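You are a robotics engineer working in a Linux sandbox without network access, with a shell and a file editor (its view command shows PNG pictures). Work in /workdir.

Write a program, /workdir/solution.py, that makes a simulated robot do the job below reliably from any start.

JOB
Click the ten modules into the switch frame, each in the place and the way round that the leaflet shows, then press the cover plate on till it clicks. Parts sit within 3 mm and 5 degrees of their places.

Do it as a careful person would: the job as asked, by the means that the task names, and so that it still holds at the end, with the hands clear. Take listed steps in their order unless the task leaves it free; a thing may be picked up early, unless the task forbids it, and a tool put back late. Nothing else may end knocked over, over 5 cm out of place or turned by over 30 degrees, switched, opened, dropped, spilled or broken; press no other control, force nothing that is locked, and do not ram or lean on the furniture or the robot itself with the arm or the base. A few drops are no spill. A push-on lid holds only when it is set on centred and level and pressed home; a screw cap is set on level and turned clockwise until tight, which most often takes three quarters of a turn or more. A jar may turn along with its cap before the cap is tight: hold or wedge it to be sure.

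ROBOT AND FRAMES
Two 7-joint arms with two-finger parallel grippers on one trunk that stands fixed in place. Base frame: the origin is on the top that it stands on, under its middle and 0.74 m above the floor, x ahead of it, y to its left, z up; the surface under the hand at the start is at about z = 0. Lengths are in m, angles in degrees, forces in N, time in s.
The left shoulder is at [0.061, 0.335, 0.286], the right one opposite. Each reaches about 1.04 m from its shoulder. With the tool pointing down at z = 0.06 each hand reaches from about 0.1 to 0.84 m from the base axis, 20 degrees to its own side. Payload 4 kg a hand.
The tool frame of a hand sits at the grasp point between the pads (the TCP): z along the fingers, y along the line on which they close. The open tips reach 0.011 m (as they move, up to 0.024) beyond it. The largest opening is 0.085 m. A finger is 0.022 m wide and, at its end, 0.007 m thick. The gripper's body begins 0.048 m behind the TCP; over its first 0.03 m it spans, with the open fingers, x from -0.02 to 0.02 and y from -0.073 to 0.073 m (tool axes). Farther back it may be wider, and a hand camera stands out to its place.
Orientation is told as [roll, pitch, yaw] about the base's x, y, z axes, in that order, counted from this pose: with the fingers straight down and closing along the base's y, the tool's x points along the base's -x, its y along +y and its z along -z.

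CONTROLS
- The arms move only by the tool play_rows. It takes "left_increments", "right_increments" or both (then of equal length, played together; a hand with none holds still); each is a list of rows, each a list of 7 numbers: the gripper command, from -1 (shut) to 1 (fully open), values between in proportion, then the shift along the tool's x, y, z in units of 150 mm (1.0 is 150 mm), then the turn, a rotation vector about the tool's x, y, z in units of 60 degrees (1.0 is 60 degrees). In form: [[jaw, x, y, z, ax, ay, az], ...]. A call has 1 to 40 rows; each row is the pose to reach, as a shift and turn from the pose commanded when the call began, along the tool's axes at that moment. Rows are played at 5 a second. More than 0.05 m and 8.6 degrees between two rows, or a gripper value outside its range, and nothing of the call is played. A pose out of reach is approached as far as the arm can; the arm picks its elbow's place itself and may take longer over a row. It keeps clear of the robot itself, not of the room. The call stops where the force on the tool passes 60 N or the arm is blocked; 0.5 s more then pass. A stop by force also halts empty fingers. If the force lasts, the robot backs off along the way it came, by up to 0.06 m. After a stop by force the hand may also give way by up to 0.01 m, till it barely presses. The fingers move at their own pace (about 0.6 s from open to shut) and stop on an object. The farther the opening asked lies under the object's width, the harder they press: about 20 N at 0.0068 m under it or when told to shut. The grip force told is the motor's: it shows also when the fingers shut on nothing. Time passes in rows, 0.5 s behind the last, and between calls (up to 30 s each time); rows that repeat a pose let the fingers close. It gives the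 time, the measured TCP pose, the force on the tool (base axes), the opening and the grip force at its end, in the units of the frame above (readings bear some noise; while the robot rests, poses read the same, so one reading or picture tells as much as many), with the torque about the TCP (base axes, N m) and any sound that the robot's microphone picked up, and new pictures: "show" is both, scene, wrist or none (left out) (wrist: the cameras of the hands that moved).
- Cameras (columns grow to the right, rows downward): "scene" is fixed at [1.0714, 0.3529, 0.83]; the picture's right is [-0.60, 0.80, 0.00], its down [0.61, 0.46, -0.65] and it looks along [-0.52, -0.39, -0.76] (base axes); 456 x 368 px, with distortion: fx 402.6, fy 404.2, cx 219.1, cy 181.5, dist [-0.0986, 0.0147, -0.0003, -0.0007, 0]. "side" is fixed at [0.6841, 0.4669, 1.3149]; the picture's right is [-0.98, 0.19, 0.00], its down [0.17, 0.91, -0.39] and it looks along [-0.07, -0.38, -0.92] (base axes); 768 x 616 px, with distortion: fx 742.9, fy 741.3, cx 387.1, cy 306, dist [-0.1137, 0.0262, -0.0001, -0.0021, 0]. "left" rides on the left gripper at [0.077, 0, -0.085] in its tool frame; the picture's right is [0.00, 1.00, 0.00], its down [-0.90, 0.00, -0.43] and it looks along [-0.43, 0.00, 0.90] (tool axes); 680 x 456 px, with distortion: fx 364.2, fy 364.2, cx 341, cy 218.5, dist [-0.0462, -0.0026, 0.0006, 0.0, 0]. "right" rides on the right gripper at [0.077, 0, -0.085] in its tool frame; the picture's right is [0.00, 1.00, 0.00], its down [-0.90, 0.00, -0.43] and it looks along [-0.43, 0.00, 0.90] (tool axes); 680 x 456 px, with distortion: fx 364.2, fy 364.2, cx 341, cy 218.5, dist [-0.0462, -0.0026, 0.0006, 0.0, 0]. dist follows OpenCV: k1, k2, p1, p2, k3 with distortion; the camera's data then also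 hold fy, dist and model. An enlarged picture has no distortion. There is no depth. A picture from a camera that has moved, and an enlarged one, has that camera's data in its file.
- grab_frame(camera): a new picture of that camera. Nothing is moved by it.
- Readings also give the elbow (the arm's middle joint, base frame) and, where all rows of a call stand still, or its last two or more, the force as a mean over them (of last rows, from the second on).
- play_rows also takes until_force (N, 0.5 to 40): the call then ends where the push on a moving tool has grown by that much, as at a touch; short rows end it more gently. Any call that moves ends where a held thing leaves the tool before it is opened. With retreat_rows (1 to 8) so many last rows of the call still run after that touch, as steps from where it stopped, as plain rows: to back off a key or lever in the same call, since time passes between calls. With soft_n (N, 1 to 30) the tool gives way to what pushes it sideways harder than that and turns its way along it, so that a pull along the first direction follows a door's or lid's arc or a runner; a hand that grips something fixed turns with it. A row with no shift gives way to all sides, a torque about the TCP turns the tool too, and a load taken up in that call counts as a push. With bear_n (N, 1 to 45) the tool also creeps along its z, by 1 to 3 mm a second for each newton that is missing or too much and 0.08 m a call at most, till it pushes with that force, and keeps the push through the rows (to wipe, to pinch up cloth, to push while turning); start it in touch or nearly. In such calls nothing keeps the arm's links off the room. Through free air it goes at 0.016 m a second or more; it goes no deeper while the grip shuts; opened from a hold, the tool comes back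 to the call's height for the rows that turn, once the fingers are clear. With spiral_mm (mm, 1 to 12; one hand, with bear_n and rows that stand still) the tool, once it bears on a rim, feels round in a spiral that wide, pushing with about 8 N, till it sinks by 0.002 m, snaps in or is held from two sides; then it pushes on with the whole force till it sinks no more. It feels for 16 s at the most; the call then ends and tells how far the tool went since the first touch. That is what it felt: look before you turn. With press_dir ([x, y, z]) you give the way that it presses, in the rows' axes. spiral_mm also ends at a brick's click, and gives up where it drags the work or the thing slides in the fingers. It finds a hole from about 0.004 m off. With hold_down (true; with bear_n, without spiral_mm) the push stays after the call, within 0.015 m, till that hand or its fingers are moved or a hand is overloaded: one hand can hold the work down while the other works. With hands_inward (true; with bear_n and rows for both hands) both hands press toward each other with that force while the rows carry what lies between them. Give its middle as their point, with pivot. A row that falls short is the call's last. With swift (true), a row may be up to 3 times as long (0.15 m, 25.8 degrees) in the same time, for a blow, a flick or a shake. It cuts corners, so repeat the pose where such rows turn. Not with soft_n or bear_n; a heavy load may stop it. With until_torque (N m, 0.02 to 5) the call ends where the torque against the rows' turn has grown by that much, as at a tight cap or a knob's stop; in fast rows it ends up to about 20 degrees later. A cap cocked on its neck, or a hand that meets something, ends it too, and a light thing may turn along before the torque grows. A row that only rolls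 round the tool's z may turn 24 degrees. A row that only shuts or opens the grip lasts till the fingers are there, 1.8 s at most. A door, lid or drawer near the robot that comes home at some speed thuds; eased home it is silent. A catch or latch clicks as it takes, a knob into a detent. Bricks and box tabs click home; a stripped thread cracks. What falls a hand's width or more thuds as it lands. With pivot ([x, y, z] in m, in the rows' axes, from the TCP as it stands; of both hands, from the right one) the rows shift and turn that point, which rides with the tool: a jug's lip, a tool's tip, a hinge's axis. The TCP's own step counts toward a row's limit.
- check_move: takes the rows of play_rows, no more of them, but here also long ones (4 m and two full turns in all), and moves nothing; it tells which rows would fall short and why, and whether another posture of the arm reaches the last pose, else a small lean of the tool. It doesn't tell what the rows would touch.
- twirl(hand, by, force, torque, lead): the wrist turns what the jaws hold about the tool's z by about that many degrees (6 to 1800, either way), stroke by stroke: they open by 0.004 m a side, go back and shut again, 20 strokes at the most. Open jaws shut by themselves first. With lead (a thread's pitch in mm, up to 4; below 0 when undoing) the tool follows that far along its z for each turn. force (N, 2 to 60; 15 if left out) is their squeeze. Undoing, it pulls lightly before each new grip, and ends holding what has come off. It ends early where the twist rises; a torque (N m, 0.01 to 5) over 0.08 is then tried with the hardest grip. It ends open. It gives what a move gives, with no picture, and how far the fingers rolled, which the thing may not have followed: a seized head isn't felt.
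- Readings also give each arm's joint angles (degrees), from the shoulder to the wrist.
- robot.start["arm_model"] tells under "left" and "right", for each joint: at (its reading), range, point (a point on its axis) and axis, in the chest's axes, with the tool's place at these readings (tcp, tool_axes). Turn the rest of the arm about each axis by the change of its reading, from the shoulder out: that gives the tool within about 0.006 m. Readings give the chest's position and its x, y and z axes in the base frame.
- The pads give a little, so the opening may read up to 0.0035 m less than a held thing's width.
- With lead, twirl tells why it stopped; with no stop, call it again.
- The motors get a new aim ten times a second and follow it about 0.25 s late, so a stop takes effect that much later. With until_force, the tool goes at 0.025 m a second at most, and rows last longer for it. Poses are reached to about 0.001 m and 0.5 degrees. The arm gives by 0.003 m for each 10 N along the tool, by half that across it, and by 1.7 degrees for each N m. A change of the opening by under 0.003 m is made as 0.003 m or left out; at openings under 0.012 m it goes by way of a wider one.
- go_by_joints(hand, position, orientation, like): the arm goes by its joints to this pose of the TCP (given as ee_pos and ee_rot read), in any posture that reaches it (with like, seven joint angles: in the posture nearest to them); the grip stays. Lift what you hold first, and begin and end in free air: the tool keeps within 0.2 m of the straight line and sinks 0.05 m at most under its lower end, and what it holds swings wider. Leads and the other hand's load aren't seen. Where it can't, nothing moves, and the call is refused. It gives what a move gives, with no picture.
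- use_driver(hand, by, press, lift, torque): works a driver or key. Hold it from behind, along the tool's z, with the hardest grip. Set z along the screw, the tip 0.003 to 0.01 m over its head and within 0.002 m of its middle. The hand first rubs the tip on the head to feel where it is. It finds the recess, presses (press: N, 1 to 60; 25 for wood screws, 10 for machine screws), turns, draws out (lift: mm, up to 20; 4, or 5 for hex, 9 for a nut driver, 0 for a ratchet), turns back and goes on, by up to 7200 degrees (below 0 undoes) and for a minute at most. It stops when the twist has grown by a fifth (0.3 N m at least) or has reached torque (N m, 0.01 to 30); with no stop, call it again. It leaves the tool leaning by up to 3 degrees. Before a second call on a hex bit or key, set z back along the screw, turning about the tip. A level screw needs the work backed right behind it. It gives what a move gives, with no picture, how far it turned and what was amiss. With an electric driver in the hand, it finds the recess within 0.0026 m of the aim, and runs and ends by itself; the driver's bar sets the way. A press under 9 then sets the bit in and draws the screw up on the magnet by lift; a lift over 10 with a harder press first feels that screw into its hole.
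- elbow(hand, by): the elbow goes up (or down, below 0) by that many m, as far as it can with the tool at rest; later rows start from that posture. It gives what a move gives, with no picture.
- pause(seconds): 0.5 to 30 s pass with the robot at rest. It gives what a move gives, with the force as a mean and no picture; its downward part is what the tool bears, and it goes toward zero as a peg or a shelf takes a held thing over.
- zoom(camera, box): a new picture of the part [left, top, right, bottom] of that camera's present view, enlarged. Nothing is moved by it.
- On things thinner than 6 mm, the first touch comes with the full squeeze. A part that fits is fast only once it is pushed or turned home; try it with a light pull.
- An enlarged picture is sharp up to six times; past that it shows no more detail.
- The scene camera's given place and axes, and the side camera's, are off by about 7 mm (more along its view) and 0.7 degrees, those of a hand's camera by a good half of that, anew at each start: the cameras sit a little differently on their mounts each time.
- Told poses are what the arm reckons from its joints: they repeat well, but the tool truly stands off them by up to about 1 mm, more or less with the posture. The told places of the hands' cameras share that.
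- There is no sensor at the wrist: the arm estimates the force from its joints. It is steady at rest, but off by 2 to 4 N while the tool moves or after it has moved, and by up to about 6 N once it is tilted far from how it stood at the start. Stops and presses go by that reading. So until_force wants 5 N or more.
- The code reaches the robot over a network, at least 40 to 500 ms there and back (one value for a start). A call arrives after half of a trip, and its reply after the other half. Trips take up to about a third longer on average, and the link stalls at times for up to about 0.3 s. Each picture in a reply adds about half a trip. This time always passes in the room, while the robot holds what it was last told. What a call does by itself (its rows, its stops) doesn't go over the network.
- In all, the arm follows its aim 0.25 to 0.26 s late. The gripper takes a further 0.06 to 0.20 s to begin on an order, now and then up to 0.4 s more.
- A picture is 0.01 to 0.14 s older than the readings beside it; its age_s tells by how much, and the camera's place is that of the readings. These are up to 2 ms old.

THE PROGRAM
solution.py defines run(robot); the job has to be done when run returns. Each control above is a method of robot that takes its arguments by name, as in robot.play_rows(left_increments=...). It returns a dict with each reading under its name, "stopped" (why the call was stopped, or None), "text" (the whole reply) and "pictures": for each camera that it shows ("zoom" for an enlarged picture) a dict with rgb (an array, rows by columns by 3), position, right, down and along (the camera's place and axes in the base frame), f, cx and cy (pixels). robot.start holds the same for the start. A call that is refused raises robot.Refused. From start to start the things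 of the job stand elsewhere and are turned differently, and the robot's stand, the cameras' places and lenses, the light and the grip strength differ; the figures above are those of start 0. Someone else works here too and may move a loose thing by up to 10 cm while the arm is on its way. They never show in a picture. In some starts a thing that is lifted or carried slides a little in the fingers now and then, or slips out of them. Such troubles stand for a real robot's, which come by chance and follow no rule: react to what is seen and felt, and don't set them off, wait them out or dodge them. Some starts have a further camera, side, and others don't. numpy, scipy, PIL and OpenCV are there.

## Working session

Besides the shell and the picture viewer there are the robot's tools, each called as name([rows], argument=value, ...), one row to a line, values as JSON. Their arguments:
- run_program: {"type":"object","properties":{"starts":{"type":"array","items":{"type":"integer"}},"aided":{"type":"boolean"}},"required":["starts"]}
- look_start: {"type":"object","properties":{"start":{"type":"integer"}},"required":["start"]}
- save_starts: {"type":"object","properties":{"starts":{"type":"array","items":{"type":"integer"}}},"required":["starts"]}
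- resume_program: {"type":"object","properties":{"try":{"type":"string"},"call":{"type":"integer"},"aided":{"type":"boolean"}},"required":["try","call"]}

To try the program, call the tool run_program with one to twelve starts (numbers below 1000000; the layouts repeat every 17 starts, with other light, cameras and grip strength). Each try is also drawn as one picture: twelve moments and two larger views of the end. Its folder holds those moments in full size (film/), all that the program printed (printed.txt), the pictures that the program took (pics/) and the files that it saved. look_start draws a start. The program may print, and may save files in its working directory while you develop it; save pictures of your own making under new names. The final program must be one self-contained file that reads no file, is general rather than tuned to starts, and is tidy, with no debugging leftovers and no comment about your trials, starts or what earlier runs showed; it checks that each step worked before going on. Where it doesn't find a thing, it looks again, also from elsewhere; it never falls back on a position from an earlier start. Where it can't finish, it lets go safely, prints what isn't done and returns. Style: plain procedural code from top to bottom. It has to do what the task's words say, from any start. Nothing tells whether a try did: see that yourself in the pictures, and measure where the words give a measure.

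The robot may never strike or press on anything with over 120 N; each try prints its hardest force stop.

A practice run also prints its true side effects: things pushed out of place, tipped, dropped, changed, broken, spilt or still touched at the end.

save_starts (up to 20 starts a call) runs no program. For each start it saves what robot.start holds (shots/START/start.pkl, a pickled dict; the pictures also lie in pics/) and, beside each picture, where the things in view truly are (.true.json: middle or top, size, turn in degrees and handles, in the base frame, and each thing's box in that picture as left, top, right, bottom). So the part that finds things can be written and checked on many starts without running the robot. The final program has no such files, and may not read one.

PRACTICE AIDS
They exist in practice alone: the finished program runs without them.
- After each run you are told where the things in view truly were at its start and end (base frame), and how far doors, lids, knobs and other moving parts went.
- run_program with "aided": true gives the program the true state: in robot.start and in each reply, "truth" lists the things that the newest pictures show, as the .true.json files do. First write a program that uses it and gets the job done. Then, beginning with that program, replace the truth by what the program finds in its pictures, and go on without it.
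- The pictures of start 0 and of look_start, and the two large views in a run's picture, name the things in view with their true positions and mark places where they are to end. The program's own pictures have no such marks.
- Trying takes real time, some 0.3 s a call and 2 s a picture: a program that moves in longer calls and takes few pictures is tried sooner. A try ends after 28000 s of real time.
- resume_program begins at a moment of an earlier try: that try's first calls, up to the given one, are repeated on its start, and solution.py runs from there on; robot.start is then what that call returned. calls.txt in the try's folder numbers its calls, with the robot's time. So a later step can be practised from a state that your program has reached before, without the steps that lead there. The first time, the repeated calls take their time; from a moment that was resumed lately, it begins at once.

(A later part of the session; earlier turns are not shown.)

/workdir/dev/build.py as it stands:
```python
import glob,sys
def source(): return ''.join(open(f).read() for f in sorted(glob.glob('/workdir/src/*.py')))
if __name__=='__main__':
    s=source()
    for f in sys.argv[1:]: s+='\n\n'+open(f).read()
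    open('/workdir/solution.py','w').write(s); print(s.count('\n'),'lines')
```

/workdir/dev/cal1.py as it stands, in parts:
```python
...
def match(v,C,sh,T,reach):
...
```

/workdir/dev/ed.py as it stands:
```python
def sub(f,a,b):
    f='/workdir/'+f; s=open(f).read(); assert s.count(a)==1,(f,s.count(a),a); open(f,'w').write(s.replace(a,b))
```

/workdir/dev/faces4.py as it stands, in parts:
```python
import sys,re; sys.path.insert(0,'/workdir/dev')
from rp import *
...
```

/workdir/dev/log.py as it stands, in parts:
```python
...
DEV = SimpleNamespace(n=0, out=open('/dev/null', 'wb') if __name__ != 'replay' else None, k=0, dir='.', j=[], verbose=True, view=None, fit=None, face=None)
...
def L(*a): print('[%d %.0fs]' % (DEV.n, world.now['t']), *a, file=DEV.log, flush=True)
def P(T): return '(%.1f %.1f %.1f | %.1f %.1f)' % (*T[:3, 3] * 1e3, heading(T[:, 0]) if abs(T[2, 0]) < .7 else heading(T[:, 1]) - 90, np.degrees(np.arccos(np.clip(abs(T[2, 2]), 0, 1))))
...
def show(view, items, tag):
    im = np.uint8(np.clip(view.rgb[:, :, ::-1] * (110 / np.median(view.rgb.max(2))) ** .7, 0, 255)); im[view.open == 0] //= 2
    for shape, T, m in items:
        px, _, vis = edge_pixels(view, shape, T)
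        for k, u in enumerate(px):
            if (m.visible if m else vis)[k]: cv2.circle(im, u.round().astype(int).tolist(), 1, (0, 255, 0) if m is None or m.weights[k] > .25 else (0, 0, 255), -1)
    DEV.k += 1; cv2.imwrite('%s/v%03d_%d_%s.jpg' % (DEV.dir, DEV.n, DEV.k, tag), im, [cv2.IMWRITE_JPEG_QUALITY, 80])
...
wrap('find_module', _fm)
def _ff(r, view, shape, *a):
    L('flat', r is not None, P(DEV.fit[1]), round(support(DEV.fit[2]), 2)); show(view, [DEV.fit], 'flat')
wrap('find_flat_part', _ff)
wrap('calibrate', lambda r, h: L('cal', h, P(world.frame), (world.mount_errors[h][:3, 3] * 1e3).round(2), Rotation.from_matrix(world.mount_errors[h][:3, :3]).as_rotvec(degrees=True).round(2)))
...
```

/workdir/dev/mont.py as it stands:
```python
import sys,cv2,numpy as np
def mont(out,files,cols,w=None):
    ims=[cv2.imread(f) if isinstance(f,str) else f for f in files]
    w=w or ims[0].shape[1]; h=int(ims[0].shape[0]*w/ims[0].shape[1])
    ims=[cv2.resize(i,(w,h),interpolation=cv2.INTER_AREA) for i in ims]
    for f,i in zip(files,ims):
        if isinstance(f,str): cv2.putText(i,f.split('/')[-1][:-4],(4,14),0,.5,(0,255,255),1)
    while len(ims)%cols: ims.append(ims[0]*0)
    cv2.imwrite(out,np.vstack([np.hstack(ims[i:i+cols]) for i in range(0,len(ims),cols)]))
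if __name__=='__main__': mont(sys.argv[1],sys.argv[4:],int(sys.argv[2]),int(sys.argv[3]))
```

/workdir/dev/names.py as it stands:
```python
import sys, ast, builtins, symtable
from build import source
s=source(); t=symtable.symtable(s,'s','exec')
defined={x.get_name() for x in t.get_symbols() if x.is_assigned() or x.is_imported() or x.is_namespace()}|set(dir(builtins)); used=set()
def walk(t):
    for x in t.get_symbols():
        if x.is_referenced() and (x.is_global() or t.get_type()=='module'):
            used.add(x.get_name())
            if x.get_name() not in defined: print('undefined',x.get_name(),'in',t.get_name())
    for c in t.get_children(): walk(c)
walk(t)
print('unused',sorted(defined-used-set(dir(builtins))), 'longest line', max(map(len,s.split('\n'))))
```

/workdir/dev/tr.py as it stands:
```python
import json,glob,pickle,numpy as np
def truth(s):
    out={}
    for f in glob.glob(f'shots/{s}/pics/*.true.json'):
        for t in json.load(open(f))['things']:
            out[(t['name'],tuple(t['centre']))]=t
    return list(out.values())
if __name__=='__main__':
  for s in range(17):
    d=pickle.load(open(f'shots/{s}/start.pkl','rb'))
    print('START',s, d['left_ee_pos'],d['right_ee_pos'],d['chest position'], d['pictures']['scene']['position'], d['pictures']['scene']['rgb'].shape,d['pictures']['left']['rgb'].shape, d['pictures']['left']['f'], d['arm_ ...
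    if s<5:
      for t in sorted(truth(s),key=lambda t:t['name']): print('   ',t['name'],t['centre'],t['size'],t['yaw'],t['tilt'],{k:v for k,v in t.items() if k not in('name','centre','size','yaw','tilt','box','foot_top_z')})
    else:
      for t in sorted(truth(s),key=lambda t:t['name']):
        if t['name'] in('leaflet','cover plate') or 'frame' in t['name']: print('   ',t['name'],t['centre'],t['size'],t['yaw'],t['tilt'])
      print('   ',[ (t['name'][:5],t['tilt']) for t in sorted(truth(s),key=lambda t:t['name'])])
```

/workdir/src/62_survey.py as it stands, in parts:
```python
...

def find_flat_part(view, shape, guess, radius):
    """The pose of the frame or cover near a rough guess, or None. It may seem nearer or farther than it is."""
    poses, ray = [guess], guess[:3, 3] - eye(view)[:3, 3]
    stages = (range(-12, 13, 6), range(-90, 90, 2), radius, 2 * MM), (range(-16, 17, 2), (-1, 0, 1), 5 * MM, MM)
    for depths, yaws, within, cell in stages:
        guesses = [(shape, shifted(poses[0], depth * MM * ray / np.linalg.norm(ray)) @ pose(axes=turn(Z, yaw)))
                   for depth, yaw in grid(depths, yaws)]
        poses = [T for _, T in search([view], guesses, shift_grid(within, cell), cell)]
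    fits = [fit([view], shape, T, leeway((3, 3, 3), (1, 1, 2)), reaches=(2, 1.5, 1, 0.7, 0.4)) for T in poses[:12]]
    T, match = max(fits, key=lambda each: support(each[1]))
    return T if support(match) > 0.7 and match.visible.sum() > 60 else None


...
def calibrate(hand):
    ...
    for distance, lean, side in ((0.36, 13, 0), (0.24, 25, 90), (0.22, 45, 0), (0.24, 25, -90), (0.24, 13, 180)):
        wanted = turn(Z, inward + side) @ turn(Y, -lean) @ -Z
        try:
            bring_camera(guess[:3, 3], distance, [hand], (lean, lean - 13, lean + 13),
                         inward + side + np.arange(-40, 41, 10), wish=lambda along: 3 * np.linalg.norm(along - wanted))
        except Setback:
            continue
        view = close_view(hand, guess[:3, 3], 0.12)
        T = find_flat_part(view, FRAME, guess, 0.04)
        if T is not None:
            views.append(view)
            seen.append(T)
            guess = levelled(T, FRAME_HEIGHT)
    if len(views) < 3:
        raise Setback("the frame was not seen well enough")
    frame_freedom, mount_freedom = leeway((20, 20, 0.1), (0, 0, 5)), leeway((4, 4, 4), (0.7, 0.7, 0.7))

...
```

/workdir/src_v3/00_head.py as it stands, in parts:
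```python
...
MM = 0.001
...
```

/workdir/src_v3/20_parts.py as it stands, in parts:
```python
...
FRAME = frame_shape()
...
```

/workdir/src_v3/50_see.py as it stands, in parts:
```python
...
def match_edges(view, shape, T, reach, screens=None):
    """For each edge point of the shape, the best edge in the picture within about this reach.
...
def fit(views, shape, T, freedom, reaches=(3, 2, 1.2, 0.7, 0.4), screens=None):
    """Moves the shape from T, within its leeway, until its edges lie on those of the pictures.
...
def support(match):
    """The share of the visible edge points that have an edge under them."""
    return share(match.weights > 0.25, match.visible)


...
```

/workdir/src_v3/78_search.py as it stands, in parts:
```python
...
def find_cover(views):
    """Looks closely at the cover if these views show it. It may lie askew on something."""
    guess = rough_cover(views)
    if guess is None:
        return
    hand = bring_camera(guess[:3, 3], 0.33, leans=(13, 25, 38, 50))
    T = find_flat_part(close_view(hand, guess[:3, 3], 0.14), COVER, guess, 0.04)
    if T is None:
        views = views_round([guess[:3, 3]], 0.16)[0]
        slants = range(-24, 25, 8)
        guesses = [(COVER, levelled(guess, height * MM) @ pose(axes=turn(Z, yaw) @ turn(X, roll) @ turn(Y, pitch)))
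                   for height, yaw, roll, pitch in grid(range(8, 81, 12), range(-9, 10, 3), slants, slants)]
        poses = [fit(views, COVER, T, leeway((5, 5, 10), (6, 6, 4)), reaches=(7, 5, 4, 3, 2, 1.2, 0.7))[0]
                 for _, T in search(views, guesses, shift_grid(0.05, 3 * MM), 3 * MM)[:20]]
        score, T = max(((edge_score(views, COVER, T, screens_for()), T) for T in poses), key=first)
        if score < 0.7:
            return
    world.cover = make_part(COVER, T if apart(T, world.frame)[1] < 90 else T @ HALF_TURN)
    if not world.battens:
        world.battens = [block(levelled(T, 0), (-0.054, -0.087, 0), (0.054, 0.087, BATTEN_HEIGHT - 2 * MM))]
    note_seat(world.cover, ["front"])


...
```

```bash
cd /workdir && python3 - <<'EOF'
import sys; sys.path.insert(0,'/workdir/dev')
from ed import sub
sub('src/62_survey.py','def find_flat_part(view, shape, guess, radius):','def find_flat_part(view, shape, guess, least_support):')
sub('src/62_survey.py','range(-90, 90, 2), radius, 2 * MM)','range(-90, 90, 2), 0.04, 2 * MM)')
sub('src/62_survey.py','return T if support(match) > 0.7 and match.visible.sum() > 60 else None','return T if support(match) > least_support and match.visible.sum() > 60 else None')
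sub('src/62_survey.py','find_flat_part(view, FRAME, guess, 0.04)','find_flat_part(view, FRAME, guess, 0.87)')
sub('src/78_search.py','COVER, guess, 0.04)','COVER, guess, 0.7)')
sub('dev/log.py','''def _ff(r, view, shape, *a):
    L('flat', r is not None, P(DEV.fit[1]), round(support(DEV.fit[2]), 2)); show(view, [DEV.fit], 'flat')''','''def _ff(r, view, shape, *a):
    if r is not None: DEV.fit = (shape, r, match_edges(view, shape, r, .0005))
    L('flat', r is not None, P(DEV.fit[1]), round(support(DEV.fit[2]), 2)); show(view, [DEV.fit], 'flat')''')
EOF
grep -h SETBACK runs/027_*/log.txt runs/029_*/log.txt | sed -E 's/^\[[^]]*\] //' | sort | uniq -c | sort -rn; echo; grep -c "does not enter" runs/02[179]_*/log.txt | grep -v ":0"; echo; for d in runs/027_* runs/029_*; do echo $d $(grep -E "\] flat " $d/log.txt | sed -n '11,$p' | sed -E 's/\[[0-9]+ [0-9]+s\] //'); done | cut -c1-200; echo;  for d in runs/027_* runs/029_*; do echo $d $(grep -E "frame seen" $d/log.txt | sed -E 's/.*sup ([0-9.]+).*/\1/' | sort -n | head -6); done
```

```text
     20 next_step SETBACK the part is not between the fingers
     18 next_step SETBACK the module does not enter its slot
      9 travel SETBACK the arm was stopped on its way
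      5 next_step SETBACK the part has slipped out of the fingers
      4 travel SETBACK the arm found no way
      4 look_again SETBACK a part is not where it was
      1 plan_way SETBACK no free way for the arm
      1 next_step SETBACK the module has slid in the fingers
      1 next_step SETBACK the hand met something
      1 next_step SETBACK the fingers met something

runs/021_start84/log.txt:1
runs/027_start1235/log.txt:1
runs/029_start31337/log.txt:17

runs/027_start102 flat True (858.6 -43.5 25.6 | 9.3 0.0) 0.99
runs/027_start1029 flat True (824.2 -69.4 26.0 | 1.7 0.4) 0.93
runs/027_start1132 flat True (876.0 -50.7 26.3 | 26.7 0.4) 1.0
runs/027_start1235 flat True (870.4 -93.5 24.6 | 20.5 0.3) 0.99
runs/027_start205 flat True (908.4 -130.4 24.5 | 15.7 0.2) 1.0
runs/027_start308 flat True (865.5 -94.9 26.2 | 5.5 0.4) 0.92
runs/027_start411 flat True (895.8 -85.3 25.8 | 5.0 0.1) 0.97 flat True (896.1 -84.9 25.9 | 4.4 0.1) 1.0
runs/027_start514 flat True (929.6 13.6 25.6 | 172.4 0.8) 0.99
runs/027_start617 flat True (849.3 -106.7 26.0 | 145.8 0.4) 1.0
runs/027_start720 flat True (864.5 -92.2 25.5 | 9.5 0.4) 0.98
runs/027_start823 flat True (892.5 -96.4 26.2 | 167.7 0.6) 0.96
runs/027_start926 flat True (917.8 -118.4 25.7 | 148.7 0.4) 0.98
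runs/029_start1338 flat True (945.0 -23.0 26.0 | 165.3 0.2) 0.97
runs/029_start1441 flat True (641.4 -63.2 26.5 | 1.8 0.2) 0.96
runs/029_start1544 flat True (908.5 -128.3 25.4 | 176.1 0.1) 0.94
runs/029_start1647 flat True (914.4 -119.6 24.8 | 7.1 0.1) 0.99
runs/029_start1750 flat True (547.4 419.0 26.6 | 30.4 0.3) 1.0
runs/029_start20011 flat True (863.7 -95.7 26.0 | 5.3 0.8) 0.93
runs/029_start31337 flat True (864.3 -90.4 24.4 | 10.5 1.2) 0.85
runs/029_start40404 flat True (943.7 -21.9 25.6 | 165.8 0.4) 0.98
runs/029_start55555 flat True (546.8 420.3 26.3 | 30.0 0.7) 1.0
runs/029_start60606 flat True (907.6 -131.6 25.4 | 15.8 0.1) 1.0
runs/029_start70707 flat True (929.7 12.7 26.1 | 172.5 0.5) 0.99
runs/029_start80808 flat True (890.8 -95.0 25.9 | 167.7 0.5) 0.96

runs/027_start102 0.87 0.90 0.91 0.91 0.92 0.92
runs/027_start1029 0.93 0.94 0.94 0.95 0.95 0.96
runs/027_start1132 0.88 0.89 0.92 0.92 0.92 0.93
runs/027_start1235 0.87 0.87 0.89 0.89 0.90 0.92
runs/027_start205 0.82 0.84 0.86 0.87 0.87 0.90
runs/027_start308 0.91 0.91 0.91 0.93 0.93 0.93
runs/027_start411 0.93 0.95 0.97 0.97 0.97 0.97
runs/027_start514 0.70 0.86 0.89 0.92 0.94 0.94
runs/027_start617 0.92 0.93 0.93 0.95 0.95 0.96
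runs/027_start720 0.91 0.91 0.92 0.93 0.93 0.93
runs/027_start823 0.92 0.92 0.93 0.93 0.93 0.94
runs/027_start926 0.93 0.94 0.95 0.95 0.95 0.96
runs/029_start1338 0.90 0.91 0.92 0.92 0.92 0.93
runs/029_start1441 0.89 0.89 0.90 0.91 0.91 0.93
runs/029_start1544 0.91 0.91 0.92 0.93 0.93 0.93
runs/029_start1647 0.88 0.89 0.91 0.93 0.94 0.95
runs/029_start1750 0.91 0.92 0.93 0.93 0.93 0.94
runs/029_start20011 0.90 0.92 0.93 0.93 0.93 0.93
runs/029_start31337 0.71 0.72 0.72 0.74 0.75 0.75
runs/029_start40404 0.92 0.94 0.94 0.94 0.94 0.95
runs/029_start55555 0.92 0.93 0.93 0.94 0.94 0.94
runs/029_start60606 0.85 0.90 0.91 0.91 0.91 0.92
runs/029_start70707 0.86 0.87 0.91 0.93 0.94 0.94
runs/029_start80808 0.89 0.90 0.91 0.91 0.92 0.93
```

```bash
cd /workdir && grep -B2 -E "stopped on its way|found no way" runs/027_*/log.txt runs/029_*/log.txt | cut -c1-230; grep -c "not between" runs/02[79]_*/log.txt | grep -v ":0"
```

```text
runs/027_start1029/log.txt-[1868 3765s]  vias 2
runs/027_start1029/log.txt-[1869 3766s] go_by_joints stopped (right hand): the held thing left the tool; the commanded pose is now the measured []
runs/027_start1029/log.txt:[1869 3766s] travel SETBACK the arm was stopped on its way
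--
runs/027_start1132/log.txt-[277 540s]  slide {'gap': 0, 'rest': 0} False z 28.9 F [0.3, -1.0, -0.2] gap 0.0444
runs/027_start1132/log.txt-[278 541s]  slide {'step': 0.012, 'rest': 0} [-0.3  0.3  0. ] z 88.9 F [0.6, -0.9, -3.5] gap 0.0444
runs/027_start1132/log.txt:[278 541s] REFUSED go_by_joints was refused: it found no way there; nothing moved
--
runs/027_start205/log.txt-[269 505s]  slide {'gap': 0, 'rest': 0} False z 26.7 F [-2.3, 0.7, 0.2] gap 0.0443
runs/027_start205/log.txt-[270 506s]  slide {'step': 0.012, 'rest': 0} [-1.3 -0.6  0.3] z 87.0 F [-1.0, 2.2, 0.6] gap 0.0443
runs/027_start205/log.txt:[270 506s] REFUSED go_by_joints was refused: it found no way there; nothing moved
--
runs/027_start617/log.txt-[218 461s]  slide {'gap': 0, 'rest': 0} False z 29.3 F [0.8, 0.5, -1.9] gap 0.0443
runs/027_start617/log.txt-[219 463s]  slide {'step': 0.012, 'rest': 0} [ 0.2 -0.4 -0.3] z 89.0 F [1.0, 0.9, -3.5] gap 0.0443
runs/027_start617/log.txt:[219 463s] REFUSED go_by_joints was refused: it found no way there; nothing moved
--
runs/027_start617/log.txt-[364 747s]  slide {'gap': 0, 'rest': 0} False z 28.4 F [0.3, 1.4, -1.4] gap 0.045
runs/027_start617/log.txt-[365 749s]  slide {'step': 0.012, 'rest': 0} [ 0.3 -0.4  0. ] z 88.4 F [-2.0, 0.1, -2.0] gap 0.045
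runs/027_start617/log.txt:[365 749s] REFUSED go_by_joints was refused: it found no way there; nothing moved
runs/027_start617/log.txt-[365 749s]  vias 1
runs/027_start617/log.txt:[366 750s] REFUSED go_by_joints was refused: it found no way there; nothing moved
--
runs/027_start720/log.txt-[302 602s]  slide {'gap': 0, 'rest': 0} False z 27.9 F [1.7, 0.6, -0.3] gap 0.0448
runs/027_start720/log.txt-[303 604s]  slide {'step': 0.012, 'rest': 0} [ 0.5 -0.8  0.2] z 88.1 F [2.2, 2.2, -1.0] gap 0.0448
runs/027_start720/log.txt:[303 604s] REFUSED go_by_joints was refused: it found no way there; nothing moved
--
runs/027_start926/log.txt-[259 498s]  slide {'gap': 0, 'rest': 0} False z 29.2 F [-0.5, -1.0, 2.6] gap 0.0444
runs/027_start926/log.txt-[260 500s]  slide {'step': 0.012, 'rest': 0} [-0.4 -0.5 -0.4] z 88.8 F [-0.1, 0.9, 0.3] gap 0.0444
runs/027_start926/log.txt:[260 500s] REFUSED go_by_joints was refused: it found no way there; nothing moved
--
runs/029_start1441/log.txt-[199 362s]  slide {'gap': 0, 'rest': 0} False z 27.5 F [-0.5, 1.4, -1.3] gap 0.0445
runs/029_start1441/log.txt-[200 363s]  slide {'step': 0.012, 'rest': 0} [-0.3  0.  -0.1] z 87.4 F [-2.1, 2.0, -0.9] gap 0.0445
runs/029_start1441/log.txt:[200 363s] REFUSED go_by_joints was refused: it found no way there; nothing moved
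--
runs/029_start1647/log.txt-[254 508s]  slide {'gap': 0, 'rest': 0} False z 27.7 F [-0.9, 1.8, -0.7] gap 0.0444
runs/029_start1647/log.txt-[255 510s]  slide {'step': 0.012, 'rest': 0} [-0.6  0.   0.4] z 88.1 F [-0.1, 1.8, -2.0] gap 0.0444
runs/029_start1647/log.txt:[255 510s] REFUSED go_by_joints was refused: it found no way there; nothing moved
--
runs/029_start1750/log.txt-[399 802s]  vias 1
runs/029_start1750/log.txt-[401 807s] go_by_joints stopped (right hand): the held thing left the tool; the commanded pose is now the measured []
runs/029_start1750/log.txt:[401 807s] travel SETBACK the arm was stopped on its way
--
runs/029_start20011/log.txt-[158 320s]  slide {'step': 0.012, 'rest': 0} [-0.5  0.6  0.4] z 89.1 F [-2.3, 0.2, -1.5] gap 0.0444
runs/029_start20011/log.txt-[158 320s]  vias 1
runs/029_start20011/log.txt:[158 320s] REFUSED go_by_joints was refused: it found no way there; nothing moved
runs/029_start20011/log.txt-[158 320s]  vias 1
runs/029_start20011/log.txt:[158 320s] REFUSED go_by_joints was refused: it found no way there; nothing moved
runs/029_start20011/log.txt-[158 320s]  vias 2
runs/029_start20011/log.txt:[158 320s] REFUSED go_by_joints was refused: it found no way there; nothing moved
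runs/029_start20011/log.txt-[158 320s]  vias 2
runs/029_start20011/log.txt:[158 320s] REFUSED go_by_joints was refused: it found no way there; nothing moved
runs/029_start20011/log.txt:[158 320s] travel SETBACK the arm found no way
--
runs/029_start20011/log.txt-[160 322s] held: slip [ 0.6 -1.2 -0.9] [-0.1 -0.1 -0.2] True like 0.99 sup 1.00 gap 0.0444 9
runs/029_start20011/log.txt-[160 322s]  vias 1
runs/029_start20011/log.txt:[160 322s] REFUSED go_by_joints was refused: it found no way there; nothing moved
runs/029_start20011/log.txt-[160 322s]  vias 2
runs/029_start20011/log.txt:[160 322s] REFUSED go_by_joints was refused: it found no way there; nothing moved
runs/029_start20011/log.txt-[160 322s]  vias 1
runs/029_start20011/log.txt:[160 322s] REFUSED go_by_joints was refused: it found no way there; nothing moved
runs/029_start20011/log.txt-[160 322s]  vias 2
runs/029_start20011/log.txt:[160 322s] REFUSED go_by_joints was refused: it found no way there; nothing moved
runs/029_start20011/log.txt:[160 322s] travel SETBACK the arm found no way
--
runs/029_start20011/log.txt-[162 325s] held: slip [-0.3  0.2  0.1] [-0.  -0.1  0. ] True like 0.96 sup 0.98 gap 0.0444 9
runs/029_start20011/log.txt-[162 325s]  vias 1
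runs/029_start20011/log.txt:[162 325s] REFUSED go_by_joints was refused: it found no way there; nothing moved
runs/029_start20011/log.txt-[162 325s]  vias 2
runs/029_start20011/log.txt:[162 325s] REFUSED go_by_joints was refused: it found no way there; nothing moved
runs/029_start20011/log.txt-[162 325s]  vias 3
runs/029_start20011/log.txt:[162 325s] REFUSED go_by_joints was refused: it found no way there; nothing moved
runs/029_start20011/log.txt-[162 325s]  vias 2
runs/029_start20011/log.txt:[162 325s] REFUSED go_by_joints was refused: it found no way there; nothing moved
runs/029_start20011/log.txt:[162 325s] travel SETBACK the arm found no way
--
runs/029_start20011/log.txt-[164 327s] held: slip [-0.  0.  0.] [-0.  0. -0.] True like 0.97 sup 0.98 gap 0.0444 9
runs/029_start20011/log.txt-[164 327s]  vias 1
runs/029_start20011/log.txt:[164 327s] REFUSED go_by_joints was refused: it found no way there; nothing moved
runs/029_start20011/log.txt-[164 327s]  vias 2
runs/029_start20011/log.txt:[164 327s] REFUSED go_by_joints was refused: it found no way there; nothing moved
runs/029_start20011/log.txt-[164 327s]  vias 2
runs/029_start20011/log.txt:[164 327s] REFUSED go_by_joints was refused: it found no way there; nothing moved
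runs/029_start20011/log.txt-[164 327s]  vias 1
runs/029_start20011/log.txt:[164 327s] REFUSED go_by_joints was refused: it found no way there; nothing moved
runs/029_start20011/log.txt:[164 327s] travel SETBACK the arm found no way
--
runs/029_start20011/log.txt-[451 818s]  vias 1
runs/029_start20011/log.txt-[453 827s] go_by_joints stopped (left hand): the held thing left the tool; the commanded pose is now the measured  []
runs/029_start20011/log.txt:[453 827s] travel SETBACK the arm was stopped on its way
--
runs/029_start31337/log.txt-[210 453s]  vias 1
runs/029_start31337/log.txt-[212 462s] go_by_joints stopped (left hand): the held thing left the tool; the commanded pose is now the measured  []
runs/029_start31337/log.txt:[212 462s] travel SETBACK the arm was stopped on its way
--
runs/029_start31337/log.txt-[595 1125s] held: slip [-0.4 -0.4  0.2] [-0.3  1.  -0. ] True like 0.94 sup 0.93 gap 0.0445 9
runs/029_start31337/log.txt-[596 1128s] go_by_joints stopped (right hand): the held thing left the tool; the commanded pose is now the measured ['heard: thud']
runs/029_start31337/log.txt:[596 1128s] travel SETBACK the arm was stopped on its way
--
runs/029_start60606/log.txt-[162 389s]  vias 2
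runs/029_start60606/log.txt-[163 391s] go_by_joints stopped (right hand): the held thing left the tool; the commanded pose is now the measured ['heard: thud']
runs/029_start60606/log.txt:[163 391s] travel SETBACK the arm was stopped on its way
--
runs/029_start60606/log.txt-[494 1091s]  vias 1
runs/029_start60606/log.txt-[496 1096s] go_by_joints stopped (left hand): the held thing left the tool; the commanded pose is now the measured  []
runs/029_start60606/log.txt:[496 1096s] travel SETBACK the arm was stopped on its way
--
runs/029_start60606/log.txt-[542 1183s]  vias 2
runs/029_start60606/log.txt-[544 1187s] go_by_joints stopped (left hand): the held thing left the tool; the commanded pose is now the measured  []
runs/029_start60606/log.txt:[544 1187s] travel SETBACK the arm was stopped on its way
--
runs/029_start80808/log.txt-[460 910s]  vias 2
runs/029_start80808/log.txt-[462 914s] go_by_joints stopped (left hand): the held thing left the tool; the commanded pose is now the measured  []
runs/029_start80808/log.txt:[462 914s] travel SETBACK the arm was stopped on its way
runs/027_start1029/log.txt:17
runs/027_start1132/log.txt:1
runs/027_start514/log.txt:1
runs/029_start60606/log.txt:1
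```

```bash
cd /workdir && cat dev/leaf.py | head -40; ls view | head -60; ls runs/029_start60606 | grep wide; python3 dev/names.py; python3 dev/build.py dev/log.py
```

```text
from xlib import *
from tr import truth
from mont import mont
ims=[]
for s,c in [(0,'side'),(12,'side'),(50,'right'),(9,'right'),(13,'scene'),(16,'scene')]:
    pic=pickle.load(open(f'shots/{s}/start.pkl','rb'))['pictures'][c]
    t=[t for t in truth(s) if t['name']=='leaflet'][0]; R=rot([0,0,1],t['yaw']); o=np.array(t['centre'])*[1,1,0]
    im=pic['rgb'][:,:,::-1].copy()
    def line(a,b,col):
        uv=project(pic,np.linspace(a,b,30))
        for u in uv: cv2.circle(im,tuple(int(x) for x in u.round()),1,col,-1)
    C=[o+R@p for p in ([-.21,-.0965,0],[.21,-.0965,0],[.21,.035,.265],[-.21,.035,.265])]
    for i in range(4): line(C[i],C[(i+1)%4],(0,0,255))
    for x in(-.21,.21): line(o+R@[x,.0965,0],o+R@[x,.035,.265],(255,0,0))
    if s!=16: line([0,-.45,0],[1.2,-.45,0],(0,255,0))
    for z in (0,.1):
        for a,b in(([.05,.05,z],[.05,-.05,z]),([.05,.05,z],[-.05,.05,z]),([.05,-.05,z],[-.05,-.05,z])): line(a,b,(0,255,255))
    line([0,0,.1],[-.15,0,.9],(255,0,255))
    ims.append(im)
mont('view/a.png',ims,3,620)
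a.png
a1029.png
b.png
blank.png
cal.png
m.jpg
sides0.png
sides1.png
sides2.png
v003_1_wide.jpg
v026_12_wide.jpg
v047_22_wide.jpg
v049_23_wide.jpg
v148_46_wide.jpg
v165_50_wide.jpg
v498_115_wide.jpg
v546_128_wide.jpg
unused ['run'] longest line 120
2252 lines
```

run_program(starts=[31337,90909,111111,123456,135790,222222,246810,333333,369121,444444,555555,666666])

```text
start 31337: the program ran to its end; ended at 3404 s after 2190 calls; force stops 0; side effects: sp indicator7 is still touched; picture: runs/030_start31337/film.png
truly, at the start (base frame, m): light switch middle [0.334, -0.274, 0.011], turned -79.0 degrees; light switch middle [0.308, -0.166, 0.011], turned -104.0 degrees; fan regulator middle [0.491, -0.095, 0.022], turned 4.0 degrees; light switch middle [0.399, -0.124, 0.011], turned -18.0 degrees; light switch middle [0.5, 0.194, 0.011], turned 143.0 degrees; power switch middle [0.225, 0.127, 0.011], turned 11.0 degrees; indicator module middle [0.486, -0.166, 0.011], turned 52.0 degrees; socket module middle [0.708, -0.117, 0.016], turned 64.0 degrees; blank module middle [0.572, 0.136, 0.01], turned -118.0 degrees; charger module middle [0.29, 0.083, 0.01], turned -37.0 degrees; cover plate middle [0.863, -0.092, 0.022], turned -171.0 degrees; leaflet middle [0.62, -0.346, 0.133], turned -180.0 degrees; insulating tape roll middle [0.16, -0.378, 0.009], turned -180.0 degrees
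truly, at the end (base frame, m): light switch middle [0.564, -0.014, 0.044], turned -180.0 degrees; light switch middle [0.586, -0.014, 0.044], turned -180.0 degrees; fan regulator middle [0.62, -0.014, 0.048], turned -180.0 degrees; light switch middle [0.654, -0.014, 0.044], turned -180.0 degrees; light switch middle [0.676, -0.014, 0.044], turned -180.0 degrees; power switch middle [0.676, 0.058, 0.044], turned -180.0 degrees; indicator module middle [0.654, 0.061, 0.082], turned -180.0 degrees; socket module middle [0.62, 0.058, 0.042], turned -180.0 degrees; blank module middle [0.421, 0.128, 0.016], turned 0.0 degrees; charger module middle [0.564, 0.058, 0.042], turned -180.0 degrees; cover plate middle [0.863, -0.092, 0.022], turned -171.0 degrees; batten rest middle [0.863, -0.092, 0.009], turned -174.0 degrees; insulating tape roll middle [0.16, -0.378, 0.009], turned -180.0 degrees; leaflet middle [0.62, -0.346, 0.133], turned -180.0 degrees
CRASH RuntimeError('dev guard')

start 90909: the program ran to its end; ended at 1124 s after 557 calls; force stops 0; side effects: none; picture: runs/030_start90909/film.png
truly, at the start (base frame, m): light switch middle [0.342, -0.199, 0.011], turned 107.0 degrees; light switch middle [0.187, -0.136, 0.011], turned -157.0 degrees; fan regulator middle [0.308, 0.023, 0.022], turned 113.0 degrees; light switch middle [0.15, 0.003, 0.011], turned -125.0 degrees; light switch middle [0.472, -0.088, 0.011], turned -59.0 degrees; power switch middle [0.33, -0.079, 0.011], turned 94.0 degrees; indicator module middle [0.407, 0.015, 0.011], turned 138.0 degrees; socket module middle [0.581, -0.136, 0.016], turned -134.0 degrees; blank module middle [0.452, -0.176, 0.01], turned 19.0 degrees; charger module middle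 [0.274, -0.167, 0.01], turned -75.0 degrees; cover plate middle [0.876, -0.05, 0.022], turned -153.0 degrees; leaflet middle [0.62, -0.346, 0.133], turned -180.0 degrees
truly, at the end (base frame, m): light switch middle [0.654, -0.014, 0.044], turned -180.0 degrees; light switch middle [0.564, -0.014, 0.044], turned -180.0 degrees; fan regulator middle [0.62, -0.014, 0.048], turned -180.0 degrees; light switch middle [0.586, -0.014, 0.044], turned -180.0 degrees; light switch middle [0.676, -0.014, 0.044], turned -180.0 degrees; power switch middle [0.676, 0.058, 0.044], turned -180.0 degrees; indicator module middle [0.654, 0.058, 0.043], turned -180.0 degrees; socket module middle [0.62, 0.058, 0.042], turned -180.0 degrees; blank module middle [0.586, 0.058, 0.042], turned -180.0 degrees; charger module middle [0.564, 0.058, 0.042], turned -180.0 degrees; cover plate middle [0.62, 0.022, 0.052], turned -180.0 degrees; insulating tape roll middle [0.16, -0.378, 0.009], turned -180.0 degrees

start 111111: the program ran to its end; ended at 1227 s after 662 calls; force stops 0; side effects: none; picture: runs/030_start111111/film.png
truly, at the start (base frame, m): light switch middle [0.332, 0.073, 0.011], turned -31.0 degrees; light switch middle [0.125, 0.116, 0.011], turned 18.0 degrees; fan regulator middle [0.07, -0.097, 0.022], turned 145.0 degrees; light switch middle [0.504, 0.139, 0.011], turned 136.0 degrees; light switch middle [0.162, 0.01, 0.011], turned 88.0 degrees; power switch middle [0.396, 0.103, 0.011], turned -167.0 degrees; indicator module middle [0.379, -0.013, 0.011], turned 58.0 degrees; socket module middle [0.562, 0.2, 0.016], turned -169.0 degrees; blank module middle [0.405, -0.201, 0.01], turned -50.0 degrees; charger module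 middle [0.209, 0.136, 0.01], turned 139.0 degrees; cover plate middle [0.547, 0.419, 0.022], turned -150.0 degrees; batten rest middle [0.547, 0.419, 0.009], turned -153.0 degrees; leaflet middle [0.613, -0.019, 0.133], turned -135.0 degrees; insulating tape roll middle [0.31, -0.366, 0.009], turned -135.0 degrees
truly, at the end (base frame, m): light switch middle [0.417, 0.256, 0.044], turned -135.0 degrees; light switch middle [0.401, 0.24, 0.044], turned -135.0 degrees; fan regulator middle [0.378, 0.216, 0.048], turned -135.0 degrees; light switch middle [0.338, 0.177, 0.044], turned -135.0 degrees; light switch middle [0.354, 0.193, 0.044], turned -135.0 degrees; power switch middle [0.366, 0.307, 0.044], turned -135.0 degrees; indicator module middle [0.351, 0.291, 0.043], turned -135.0 degrees; socket module middle [0.327, 0.267, 0.042], turned -135.0 degrees; blank module middle [0.303, 0.243, 0.042], turned -135.0 degrees; charger module middle [0.287, 0.228, 0.042], turned -135.0 degrees; cover plate middle [0.352, 0.242, 0.052], turned -135.0 degrees; insulating tape roll middle [0.31, -0.366, 0.009], turned -135.0 degrees

start 123456: the program ran to its end; ended at 1110 s after 646 calls; force stops 0; side effects: none; picture: runs/030_start123456/film.png
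truly, at the start (base frame, m): light switch middle [0.384, 0.143, 0.011], turned 63.0 degrees; light switch middle [0.399, -0.101, 0.011], turned 10.0 degrees; fan regulator middle [0.455, 0.173, 0.022], turned 106.0 degrees; light switch middle [0.146, -0.131, 0.011], turned -139.0 degrees; light switch middle [0.682, -0.11, 0.011], turned -79.0 degrees; power switch middle [0.245, 0.003, 0.011], turned -173.0 degrees; indicator module middle [0.264, 0.101, 0.011], turned 0.0 degrees; socket module middle [0.868, 0.074, 0.016], turned -7.0 degrees; blank module middle [0.535, -0.135, 0.01], turned 25.0 degrees; charger module middle [0.462, -0.025, 0.01], turned -79.0 degrees; cover plate middle [0.865, -0.095, 0.022], turned -175.0 degrees; leaflet middle [0.572, -0.309, 0.133], turned -179.0 degrees
truly, at the end (base frame, m): light switch middle [0.586, -0.014, 0.044], turned 180.0 degrees; light switch middle [0.654, -0.014, 0.044], turned 180.0 degrees; fan regulator middle [0.62, -0.014, 0.048], turned -180.0 degrees; light switch middle [0.564, -0.014, 0.044], turned 180.0 degrees; light switch middle [0.676, -0.014, 0.044], turned -180.0 degrees; power switch middle [0.676, 0.058, 0.044], turned 180.0 degrees; indicator module middle [0.654, 0.058, 0.043], turned -180.0 degrees; socket module middle [0.62, 0.058, 0.042], turned 180.0 degrees; blank module middle [0.586, 0.058, 0.042], turned -180.0 degrees; charger module middle [0.564, 0.058, 0.042], turned 180.0 degrees; cover plate middle [0.62, 0.022, 0.052], turned 180.0 degrees; insulating tape roll middle [0.16, -0.378, 0.009], turned -180.0 degrees; leaflet middle [0.572, -0.309, 0.133], turned -179.0 degrees

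start 135790: the program ran to its end; ended at 1123 s after 625 calls; force stops 0; side effects: none; picture: runs/030_start135790/film.png
truly, at the start (base frame, m): light switch middle [0.341, -0.141, 0.011], turned 146.0 degrees; light switch middle [0.342, 0.168, 0.011], turned 57.0 degrees; fan regulator middle [0.176, 0.12, 0.022], turned -139.0 degrees; light switch middle [0.333, -0.216, 0.011], turned -156.0 degrees; light switch middle [0.572, 0.211, 0.011], turned 85.0 degrees; power switch middle [0.309, -0.077, 0.011], turned 82.0 degrees; indicator module middle [0.421, -0.068, 0.011], turned -63.0 degrees; socket module middle [0.767, 0.144, 0.016], turned 19.0 degrees; blank module middle [0.429, -0.216, 0.01], turned 156.0 degrees; charger module middle [0.609, -0.106, 0.01], turned -12.0 degrees; cover plate middle [0.869, -0.094, 0.022], turned -159.0 degrees; leaflet middle [0.72, -0.34, 0.133], turned -180.0 degrees
truly, at the end (base frame, m): light switch middle [0.654, -0.014, 0.044], turned -180.0 degrees; light switch middle [0.564, -0.014, 0.044], turned 180.0 degrees; fan regulator middle [0.62, -0.014, 0.048], turned -180.0 degrees; light switch middle [0.586, -0.014, 0.044], turned -180.0 degrees; light switch middle [0.676, -0.014, 0.044], turned -180.0 degrees; power switch middle [0.676, 0.058, 0.044], turned -180.0 degrees; indicator module middle [0.654, 0.058, 0.043], turned -180.0 degrees; socket module middle [0.62, 0.058, 0.042], turned -180.0 degrees; blank module middle [0.586, 0.058, 0.042], turned -180.0 degrees; charger module middle [0.564, 0.058, 0.042], turned -180.0 degrees; cover plate middle [0.62, 0.022, 0.052], turned -180.0 degrees; insulating tape roll middle [0.16, -0.378, 0.009], turned -180.0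 degrees

start 222222: the program ran to its end; ended at 1153 s after 592 calls; force stops 0; side effects: none; picture: runs/030_start222222/film.png
truly, at the start (base frame, m): light switch middle [0.476, 0.136, 0.011], turned -152.0 degrees; light switch middle [0.336, -0.011, 0.011], turned -11.0 degrees; fan regulator middle [0.706, -0.102, 0.022], turned -137.0 degrees; light switch middle [0.266, -0.075, 0.011], turned 90.0 degrees; light switch middle [0.314, 0.165, 0.011], turned 146.0 degrees; power switch middle [0.606, -0.088, 0.011], turned -67.0 degrees; indicator module middle [0.274, -0.257, 0.011], turned 77.0 degrees; socket module middle [0.837, 0.087, 0.016], turned -30.0 degrees; blank module middle [0.422, 0.005, 0.01], turned 32.0 degrees; charger module middle [0.447, -0.159, 0.01], turned -38.0 degrees; cover plate middle [0.915, -0.119, 0.022], turned -173.0 degrees; leaflet middle [0.62, -0.346, 0.133], turned -180.0 degrees
truly, at the end (base frame, m): light switch middle [0.676, -0.014, 0.044], turned -180.0 degrees; light switch middle [0.654, -0.014, 0.044], turned -180.0 degrees; fan regulator middle [0.62, -0.014, 0.048], turned -180.0 degrees; light switch middle [0.564, -0.014, 0.044], turned -180.0 degrees; light switch middle [0.586, -0.014, 0.044], turned -180.0 degrees; power switch middle [0.676, 0.058, 0.044], turned -180.0 degrees; indicator module middle [0.654, 0.058, 0.043], turned -180.0 degrees; socket module middle [0.62, 0.058, 0.042], turned -180.0 degrees; blank module middle [0.586, 0.058, 0.042], turned -180.0 degrees; charger module middle [0.564, 0.058, 0.042], turned -180.0 degrees; cover plate middle [0.62, 0.022, 0.052], turned -180.0 degrees; insulating tape roll middle [0.16, -0.378, 0.009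], turned -180.0 degrees

start 246810: the program ran to its end; ended at 1466 s after 773 calls; force stops 0; side effects: none; picture: runs/030_start246810/film.png
truly, at the start (base frame, m): light switch middle [0.779, -0.132, 0.011], turned 28.0 degrees; light switch middle [0.4, -0.333, 0.011], turned 44.0 degrees; fan regulator middle [0.188, -0.092, 0.022], turned 127.0 degrees; light switch middle [0.219, 0.003, 0.011], turned -88.0 degrees; light switch middle [0.429, -0.072, 0.011], turned 72.0 degrees; power switch middle [0.285, 0.082, 0.011], turned 5.0 degrees; indicator module middle [0.34, -0.14, 0.011], turned -48.0 degrees; socket module middle [0.758, 0.196, 0.016], turned 132.0 degrees; blank module middle [0.503, -0.183, 0.01], turned 15.0 degrees; charger module middle [0.455, 0.155, 0.01], turned 19.0 degrees; cover plate middle [0.93, 0.014, 0.022], turned 173.0 degrees; leaflet middle [0.659, -0.346, 0.133], turned -180.0 degrees; insulating tape roll middle [0.16, -0.378, 0.009], turned -180.0 degrees
truly, at the end (base frame, m): light switch middle [0.654, -0.014, 0.044], turned -180.0 degrees; light switch middle [0.586, -0.014, 0.044], turned -180.0 degrees; fan regulator middle [0.62, -0.014, 0.048], turned -180.0 degrees; light switch middle [0.564, -0.014, 0.044], turned -180.0 degrees; light switch middle [0.676, -0.014, 0.044], turned -180.0 degrees; power switch middle [0.676, 0.058, 0.044], turned -180.0 degrees; indicator module middle [0.654, 0.058, 0.043], turned -180.0 degrees; socket module middle [0.62, 0.058, 0.042], turned -180.0 degrees; blank module middle [0.586, 0.058, 0.042], turned -180.0 degrees; charger module middle [0.564, 0.058, 0.042], turned -180.0 degrees; cover plate middle [0.62, 0.022, 0.052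], turned 180.0 degrees; insulating tape roll middle [0.16, -0.378, 0.009], turned -180.0 degrees

start 333333: the program ran to its end; ended at 1041 s after 600 calls; force stops 0; side effects: none; picture: runs/030_start333333/film.png
truly, at the start (base frame, m): light switch middle [0.357, -0.14, 0.011], turned -8.0 degrees; light switch middle [0.245, -0.045, 0.011], turned -92.0 degrees; fan regulator middle [0.338, -0.226, 0.022], turned 72.0 degrees; light switch middle [0.631, -0.191, 0.011], turned 118.0 degrees; light switch middle [0.376, 0.019, 0.011], turned -136.0 degrees; power switch middle [0.665, -0.086, 0.011], turned 176.0 degrees; indicator module middle [0.477, -0.031, 0.011], turned -14.0 degrees; socket module middle [0.932, 0.081, 0.016], turned 155.0 degrees; blank module middle [0.532, -0.121, 0.01], turned 45.0 degrees; charger module middle [0.442, 0.248, 0.01], turned -26.0 degrees; cover plate middle [0.908, -0.128, 0.022], turned 176.0 degrees; leaflet middle [0.62, -0.347, 0.133], turned -180.0 degrees; insulating tape roll middle [0.16, -0.378, 0.009], turned -180.0 degrees
truly, at the end (base frame, m): light switch middle [0.586, -0.014, 0.044], turned -180.0 degrees; light switch middle [0.564, -0.014, 0.044], turned 180.0 degrees; fan regulator middle [0.62, -0.014, 0.048], turned -180.0 degrees; light switch middle [0.654, -0.014, 0.044], turned 180.0 degrees; light switch middle [0.676, -0.014, 0.044], turned 180.0 degrees; power switch middle [0.676, 0.058, 0.044], turned 180.0 degrees; indicator module middle [0.654, 0.058, 0.043], turned -180.0 degrees; socket module middle [0.62, 0.058, 0.042], turned 180.0 degrees; blank module middle [0.586, 0.058, 0.042], turned 180.0 degrees; charger module middle [0.564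, 0.058, 0.042], turned 180.0 degrees; cover plate middle [0.62, 0.022, 0.052], turned 180.0 degrees; insulating tape roll middle [0.16, -0.378, 0.009], turned -180.0 degrees

start 369121: the program ran to its end; ended at 1287 s after 600 calls; force stops 0; side effects: none; picture: runs/030_start369121/film.png
truly, at the start (base frame, m): light switch middle [0.473, 0.016, 0.011], turned -56.0 degrees; light switch middle [0.421, 0.175, 0.011], turned 51.0 degrees; fan regulator middle [0.649, -0.1, 0.022], turned -8.0 degrees; light switch middle [0.278, 0.123, 0.011], turned -32.0 degrees; light switch middle [0.671, -0.198, 0.011], turned -153.0 degrees; power switch middle [0.264, -0.028, 0.011], turned 156.0 degrees; indicator module middle [0.572, -0.186, 0.011], turned 115.0 degrees; socket module middle [0.799, 0.147, 0.016], turned 34.0 degrees; blank module middle [0.458, -0.158, 0.01], turned 66.0 degrees; charger module middle [0.386, -0.086, 0.01], turned -154.0 degrees; cover plate middle [0.858, -0.045, 0.022], turned -171.0 degrees; leaflet middle [0.62, -0.346, 0.133], turned -180.0 degrees; insulating tape roll middle [0.16, -0.378, 0.009], turned -180.0 degrees
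truly, at the end (base frame, m): light switch middle [0.676, -0.014, 0.044], turned -180.0 degrees; light switch middle [0.564, -0.014, 0.044], turned -180.0 degrees; fan regulator middle [0.62, -0.014, 0.048], turned 180.0 degrees; light switch middle [0.586, -0.014, 0.044], turned -180.0 degrees; light switch middle [0.654, -0.014, 0.044], turned -180.0 degrees; power switch middle [0.676, 0.058, 0.044], turned -180.0 degrees; indicator module middle [0.654, 0.058, 0.043], turned -180.0 degrees; socket module middle [0.62, 0.058, 0.042], turned -180.0 degrees; blank module middle [0.586, 0.058, 0.042], turned -180.0 degrees; charger module middle [0.564, 0.058, 0.042], turned -180.0 degrees; cover plate middle [0.62, 0.022, 0.052], turned 180.0 degrees; insulating tape roll middle [0.16, -0.378, 0.009], turned -180.0 degrees

start 444444: the program ran to its end; ended at 1085 s after 568 calls; force stops 0; side effects: none; picture: runs/030_start444444/film.png
truly, at the start (base frame, m): light switch middle [0.538, -0.191, 0.011], turned 35.0 degrees; light switch middle [0.132, -0.08, 0.011], turned 173.0 degrees; fan regulator middle [0.261, 0.065, 0.022], turned -164.0 degrees; light switch middle [0.103, -0.154, 0.011], turned -171.0 degrees; light switch middle [0.384, -0.184, 0.011], turned 42.0 degrees; power switch middle [0.408, -0.106, 0.011], turned -105.0 degrees; indicator module middle [0.276, -0.047, 0.011], turned 85.0 degrees; socket module middle [0.568, 0.182, 0.016], turned -51.0 degrees; blank module middle [0.203, -0.161, 0.01], turned -129.0 degrees; charger module middle [0.269, 0.181, 0.01], turned 167.0 degrees; cover plate middle [0.642, -0.063, 0.022], turned -179.0 degrees; leaflet middle [0.419, -0.353, 0.133], turned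 179.0 degrees
truly, at the end (base frame, m): light switch middle [0.476, -0.014, 0.044], turned 180.0 degrees; light switch middle [0.386, -0.014, 0.044], turned 180.0 degrees; fan regulator middle [0.42, -0.014, 0.048], turned 180.0 degrees; light switch middle [0.364, -0.014, 0.044], turned -180.0 degrees; light switch middle [0.454, -0.014, 0.044], turned -180.0 degrees; power switch middle [0.476, 0.058, 0.044], turned 180.0 degrees; indicator module middle [0.454, 0.058, 0.043], turned 180.0 degrees; socket module middle [0.42, 0.058, 0.042], turned 180.0 degrees; blank module middle [0.386, 0.058, 0.042], turned 180.0 degrees; charger module middle [0.364, 0.058, 0.042], turned 180.0 degrees; cover plate middle [0.42, 0.022, 0.052], turned -180.0 degrees; leaflet middle [0.419, -0.353, 0.133], turned 179.0 degrees

start 555555: the program ran to its end; ended at 1103 s after 617 calls; force stops 0; side effects: none; picture: runs/030_start555555/film.png
truly, at the start (base frame, m): light switch middle [0.251, -0.103, 0.011], turned 22.0 degrees; light switch middle [0.408, -0.119, 0.011], turned 179.0 degrees; fan regulator middle [0.173, -0.025, 0.022], turned -61.0 degrees; light switch middle [0.454, 0.197, 0.011], turned -77.0 degrees; light switch middle [0.399, -0.016, 0.011], turned 102.0 degrees; power switch middle [0.645, -0.143, 0.011], turned -63.0 degrees; indicator module middle [0.315, -0.24, 0.011], turned -33.0 degrees; socket module middle [0.746, -0.126, 0.016], turned 14.0 degrees; blank module middle [0.333, 0.121, 0.01], turned 3.0 degrees; charger module middle [0.325, -0.079, 0.01], turned 162.0 degrees; cover plate middle [0.945, -0.022, 0.022], turned 166.0 degrees; leaflet middle [0.652, -0.332, 0.133], turned -180.0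 degrees
truly, at the end (base frame, m): light switch middle [0.564, -0.014, 0.044], turned -180.0 degrees; light switch middle [0.676, -0.014, 0.044], turned -180.0 degrees; fan regulator middle [0.62, -0.014, 0.048], turned -180.0 degrees; light switch middle [0.586, -0.014, 0.044], turned -180.0 degrees; light switch middle [0.654, -0.014, 0.044], turned -180.0 degrees; power switch middle [0.676, 0.058, 0.044], turned -180.0 degrees; indicator module middle [0.654, 0.058, 0.043], turned -180.0 degrees; socket module middle [0.62, 0.058, 0.042], turned -180.0 degrees; blank module middle [0.586, 0.058, 0.042], turned -180.0 degrees; charger module middle [0.564, 0.058, 0.042], turned -180.0 degrees; cover plate middle [0.62, 0.022, 0.052], turned 180.0 degrees; insulating tape roll middle [0.16, -0.378, 0.009], turned -180.0 degrees

start 666666: the program ran to its end; ended at 1068 s after 581 calls; force stops 0; side effects: none; picture: runs/030_start666666/film.png
truly, at the start (base frame, m): light switch middle [0.341, -0.141, 0.011], turned 146.0 degrees; light switch middle [0.342, 0.168, 0.011], turned 57.0 degrees; fan regulator middle [0.176, 0.12, 0.022], turned -139.0 degrees; light switch middle [0.333, -0.216, 0.011], turned -156.0 degrees; light switch middle [0.572, 0.211, 0.011], turned 85.0 degrees; power switch middle [0.309, -0.077, 0.011], turned 82.0 degrees; indicator module middle [0.421, -0.068, 0.011], turned -63.0 degrees; socket module middle [0.767, 0.144, 0.016], turned 19.0 degrees; blank module middle [0.429, -0.216, 0.01], turned 156.0 degrees; charger module middle [0.609, -0.106, 0.01], turned -12.0 degrees; cover plate middle [0.869, -0.094, 0.022], turned -159.0 degrees; leaflet middle [0.72, -0.34, 0.133], turned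 -180.0 degrees
truly, at the end (base frame, m): light switch middle [0.586, -0.014, 0.044], turned -180.0 degrees; light switch middle [0.654, -0.014, 0.044], turned -180.0 degrees; fan regulator middle [0.62, -0.014, 0.048], turned -180.0 degrees; light switch middle [0.564, -0.014, 0.044], turned -180.0 degrees; light switch middle [0.676, -0.014, 0.044], turned -180.0 degrees; power switch middle [0.676, 0.058, 0.044], turned -180.0 degrees; indicator module middle [0.654, 0.058, 0.043], turned -180.0 degrees; socket module middle [0.62, 0.058, 0.042], turned -180.0 degrees; blank module middle [0.586, 0.058, 0.042], turned -180.0 degrees; charger module middle [0.564, 0.058, 0.042], turned 180.0 degrees; cover plate middle [0.62, 0.022, 0.052], turned -180.0 degrees; insulating tape roll middle [0.16, -0.378, 0.009], turned -180.0 degrees
```

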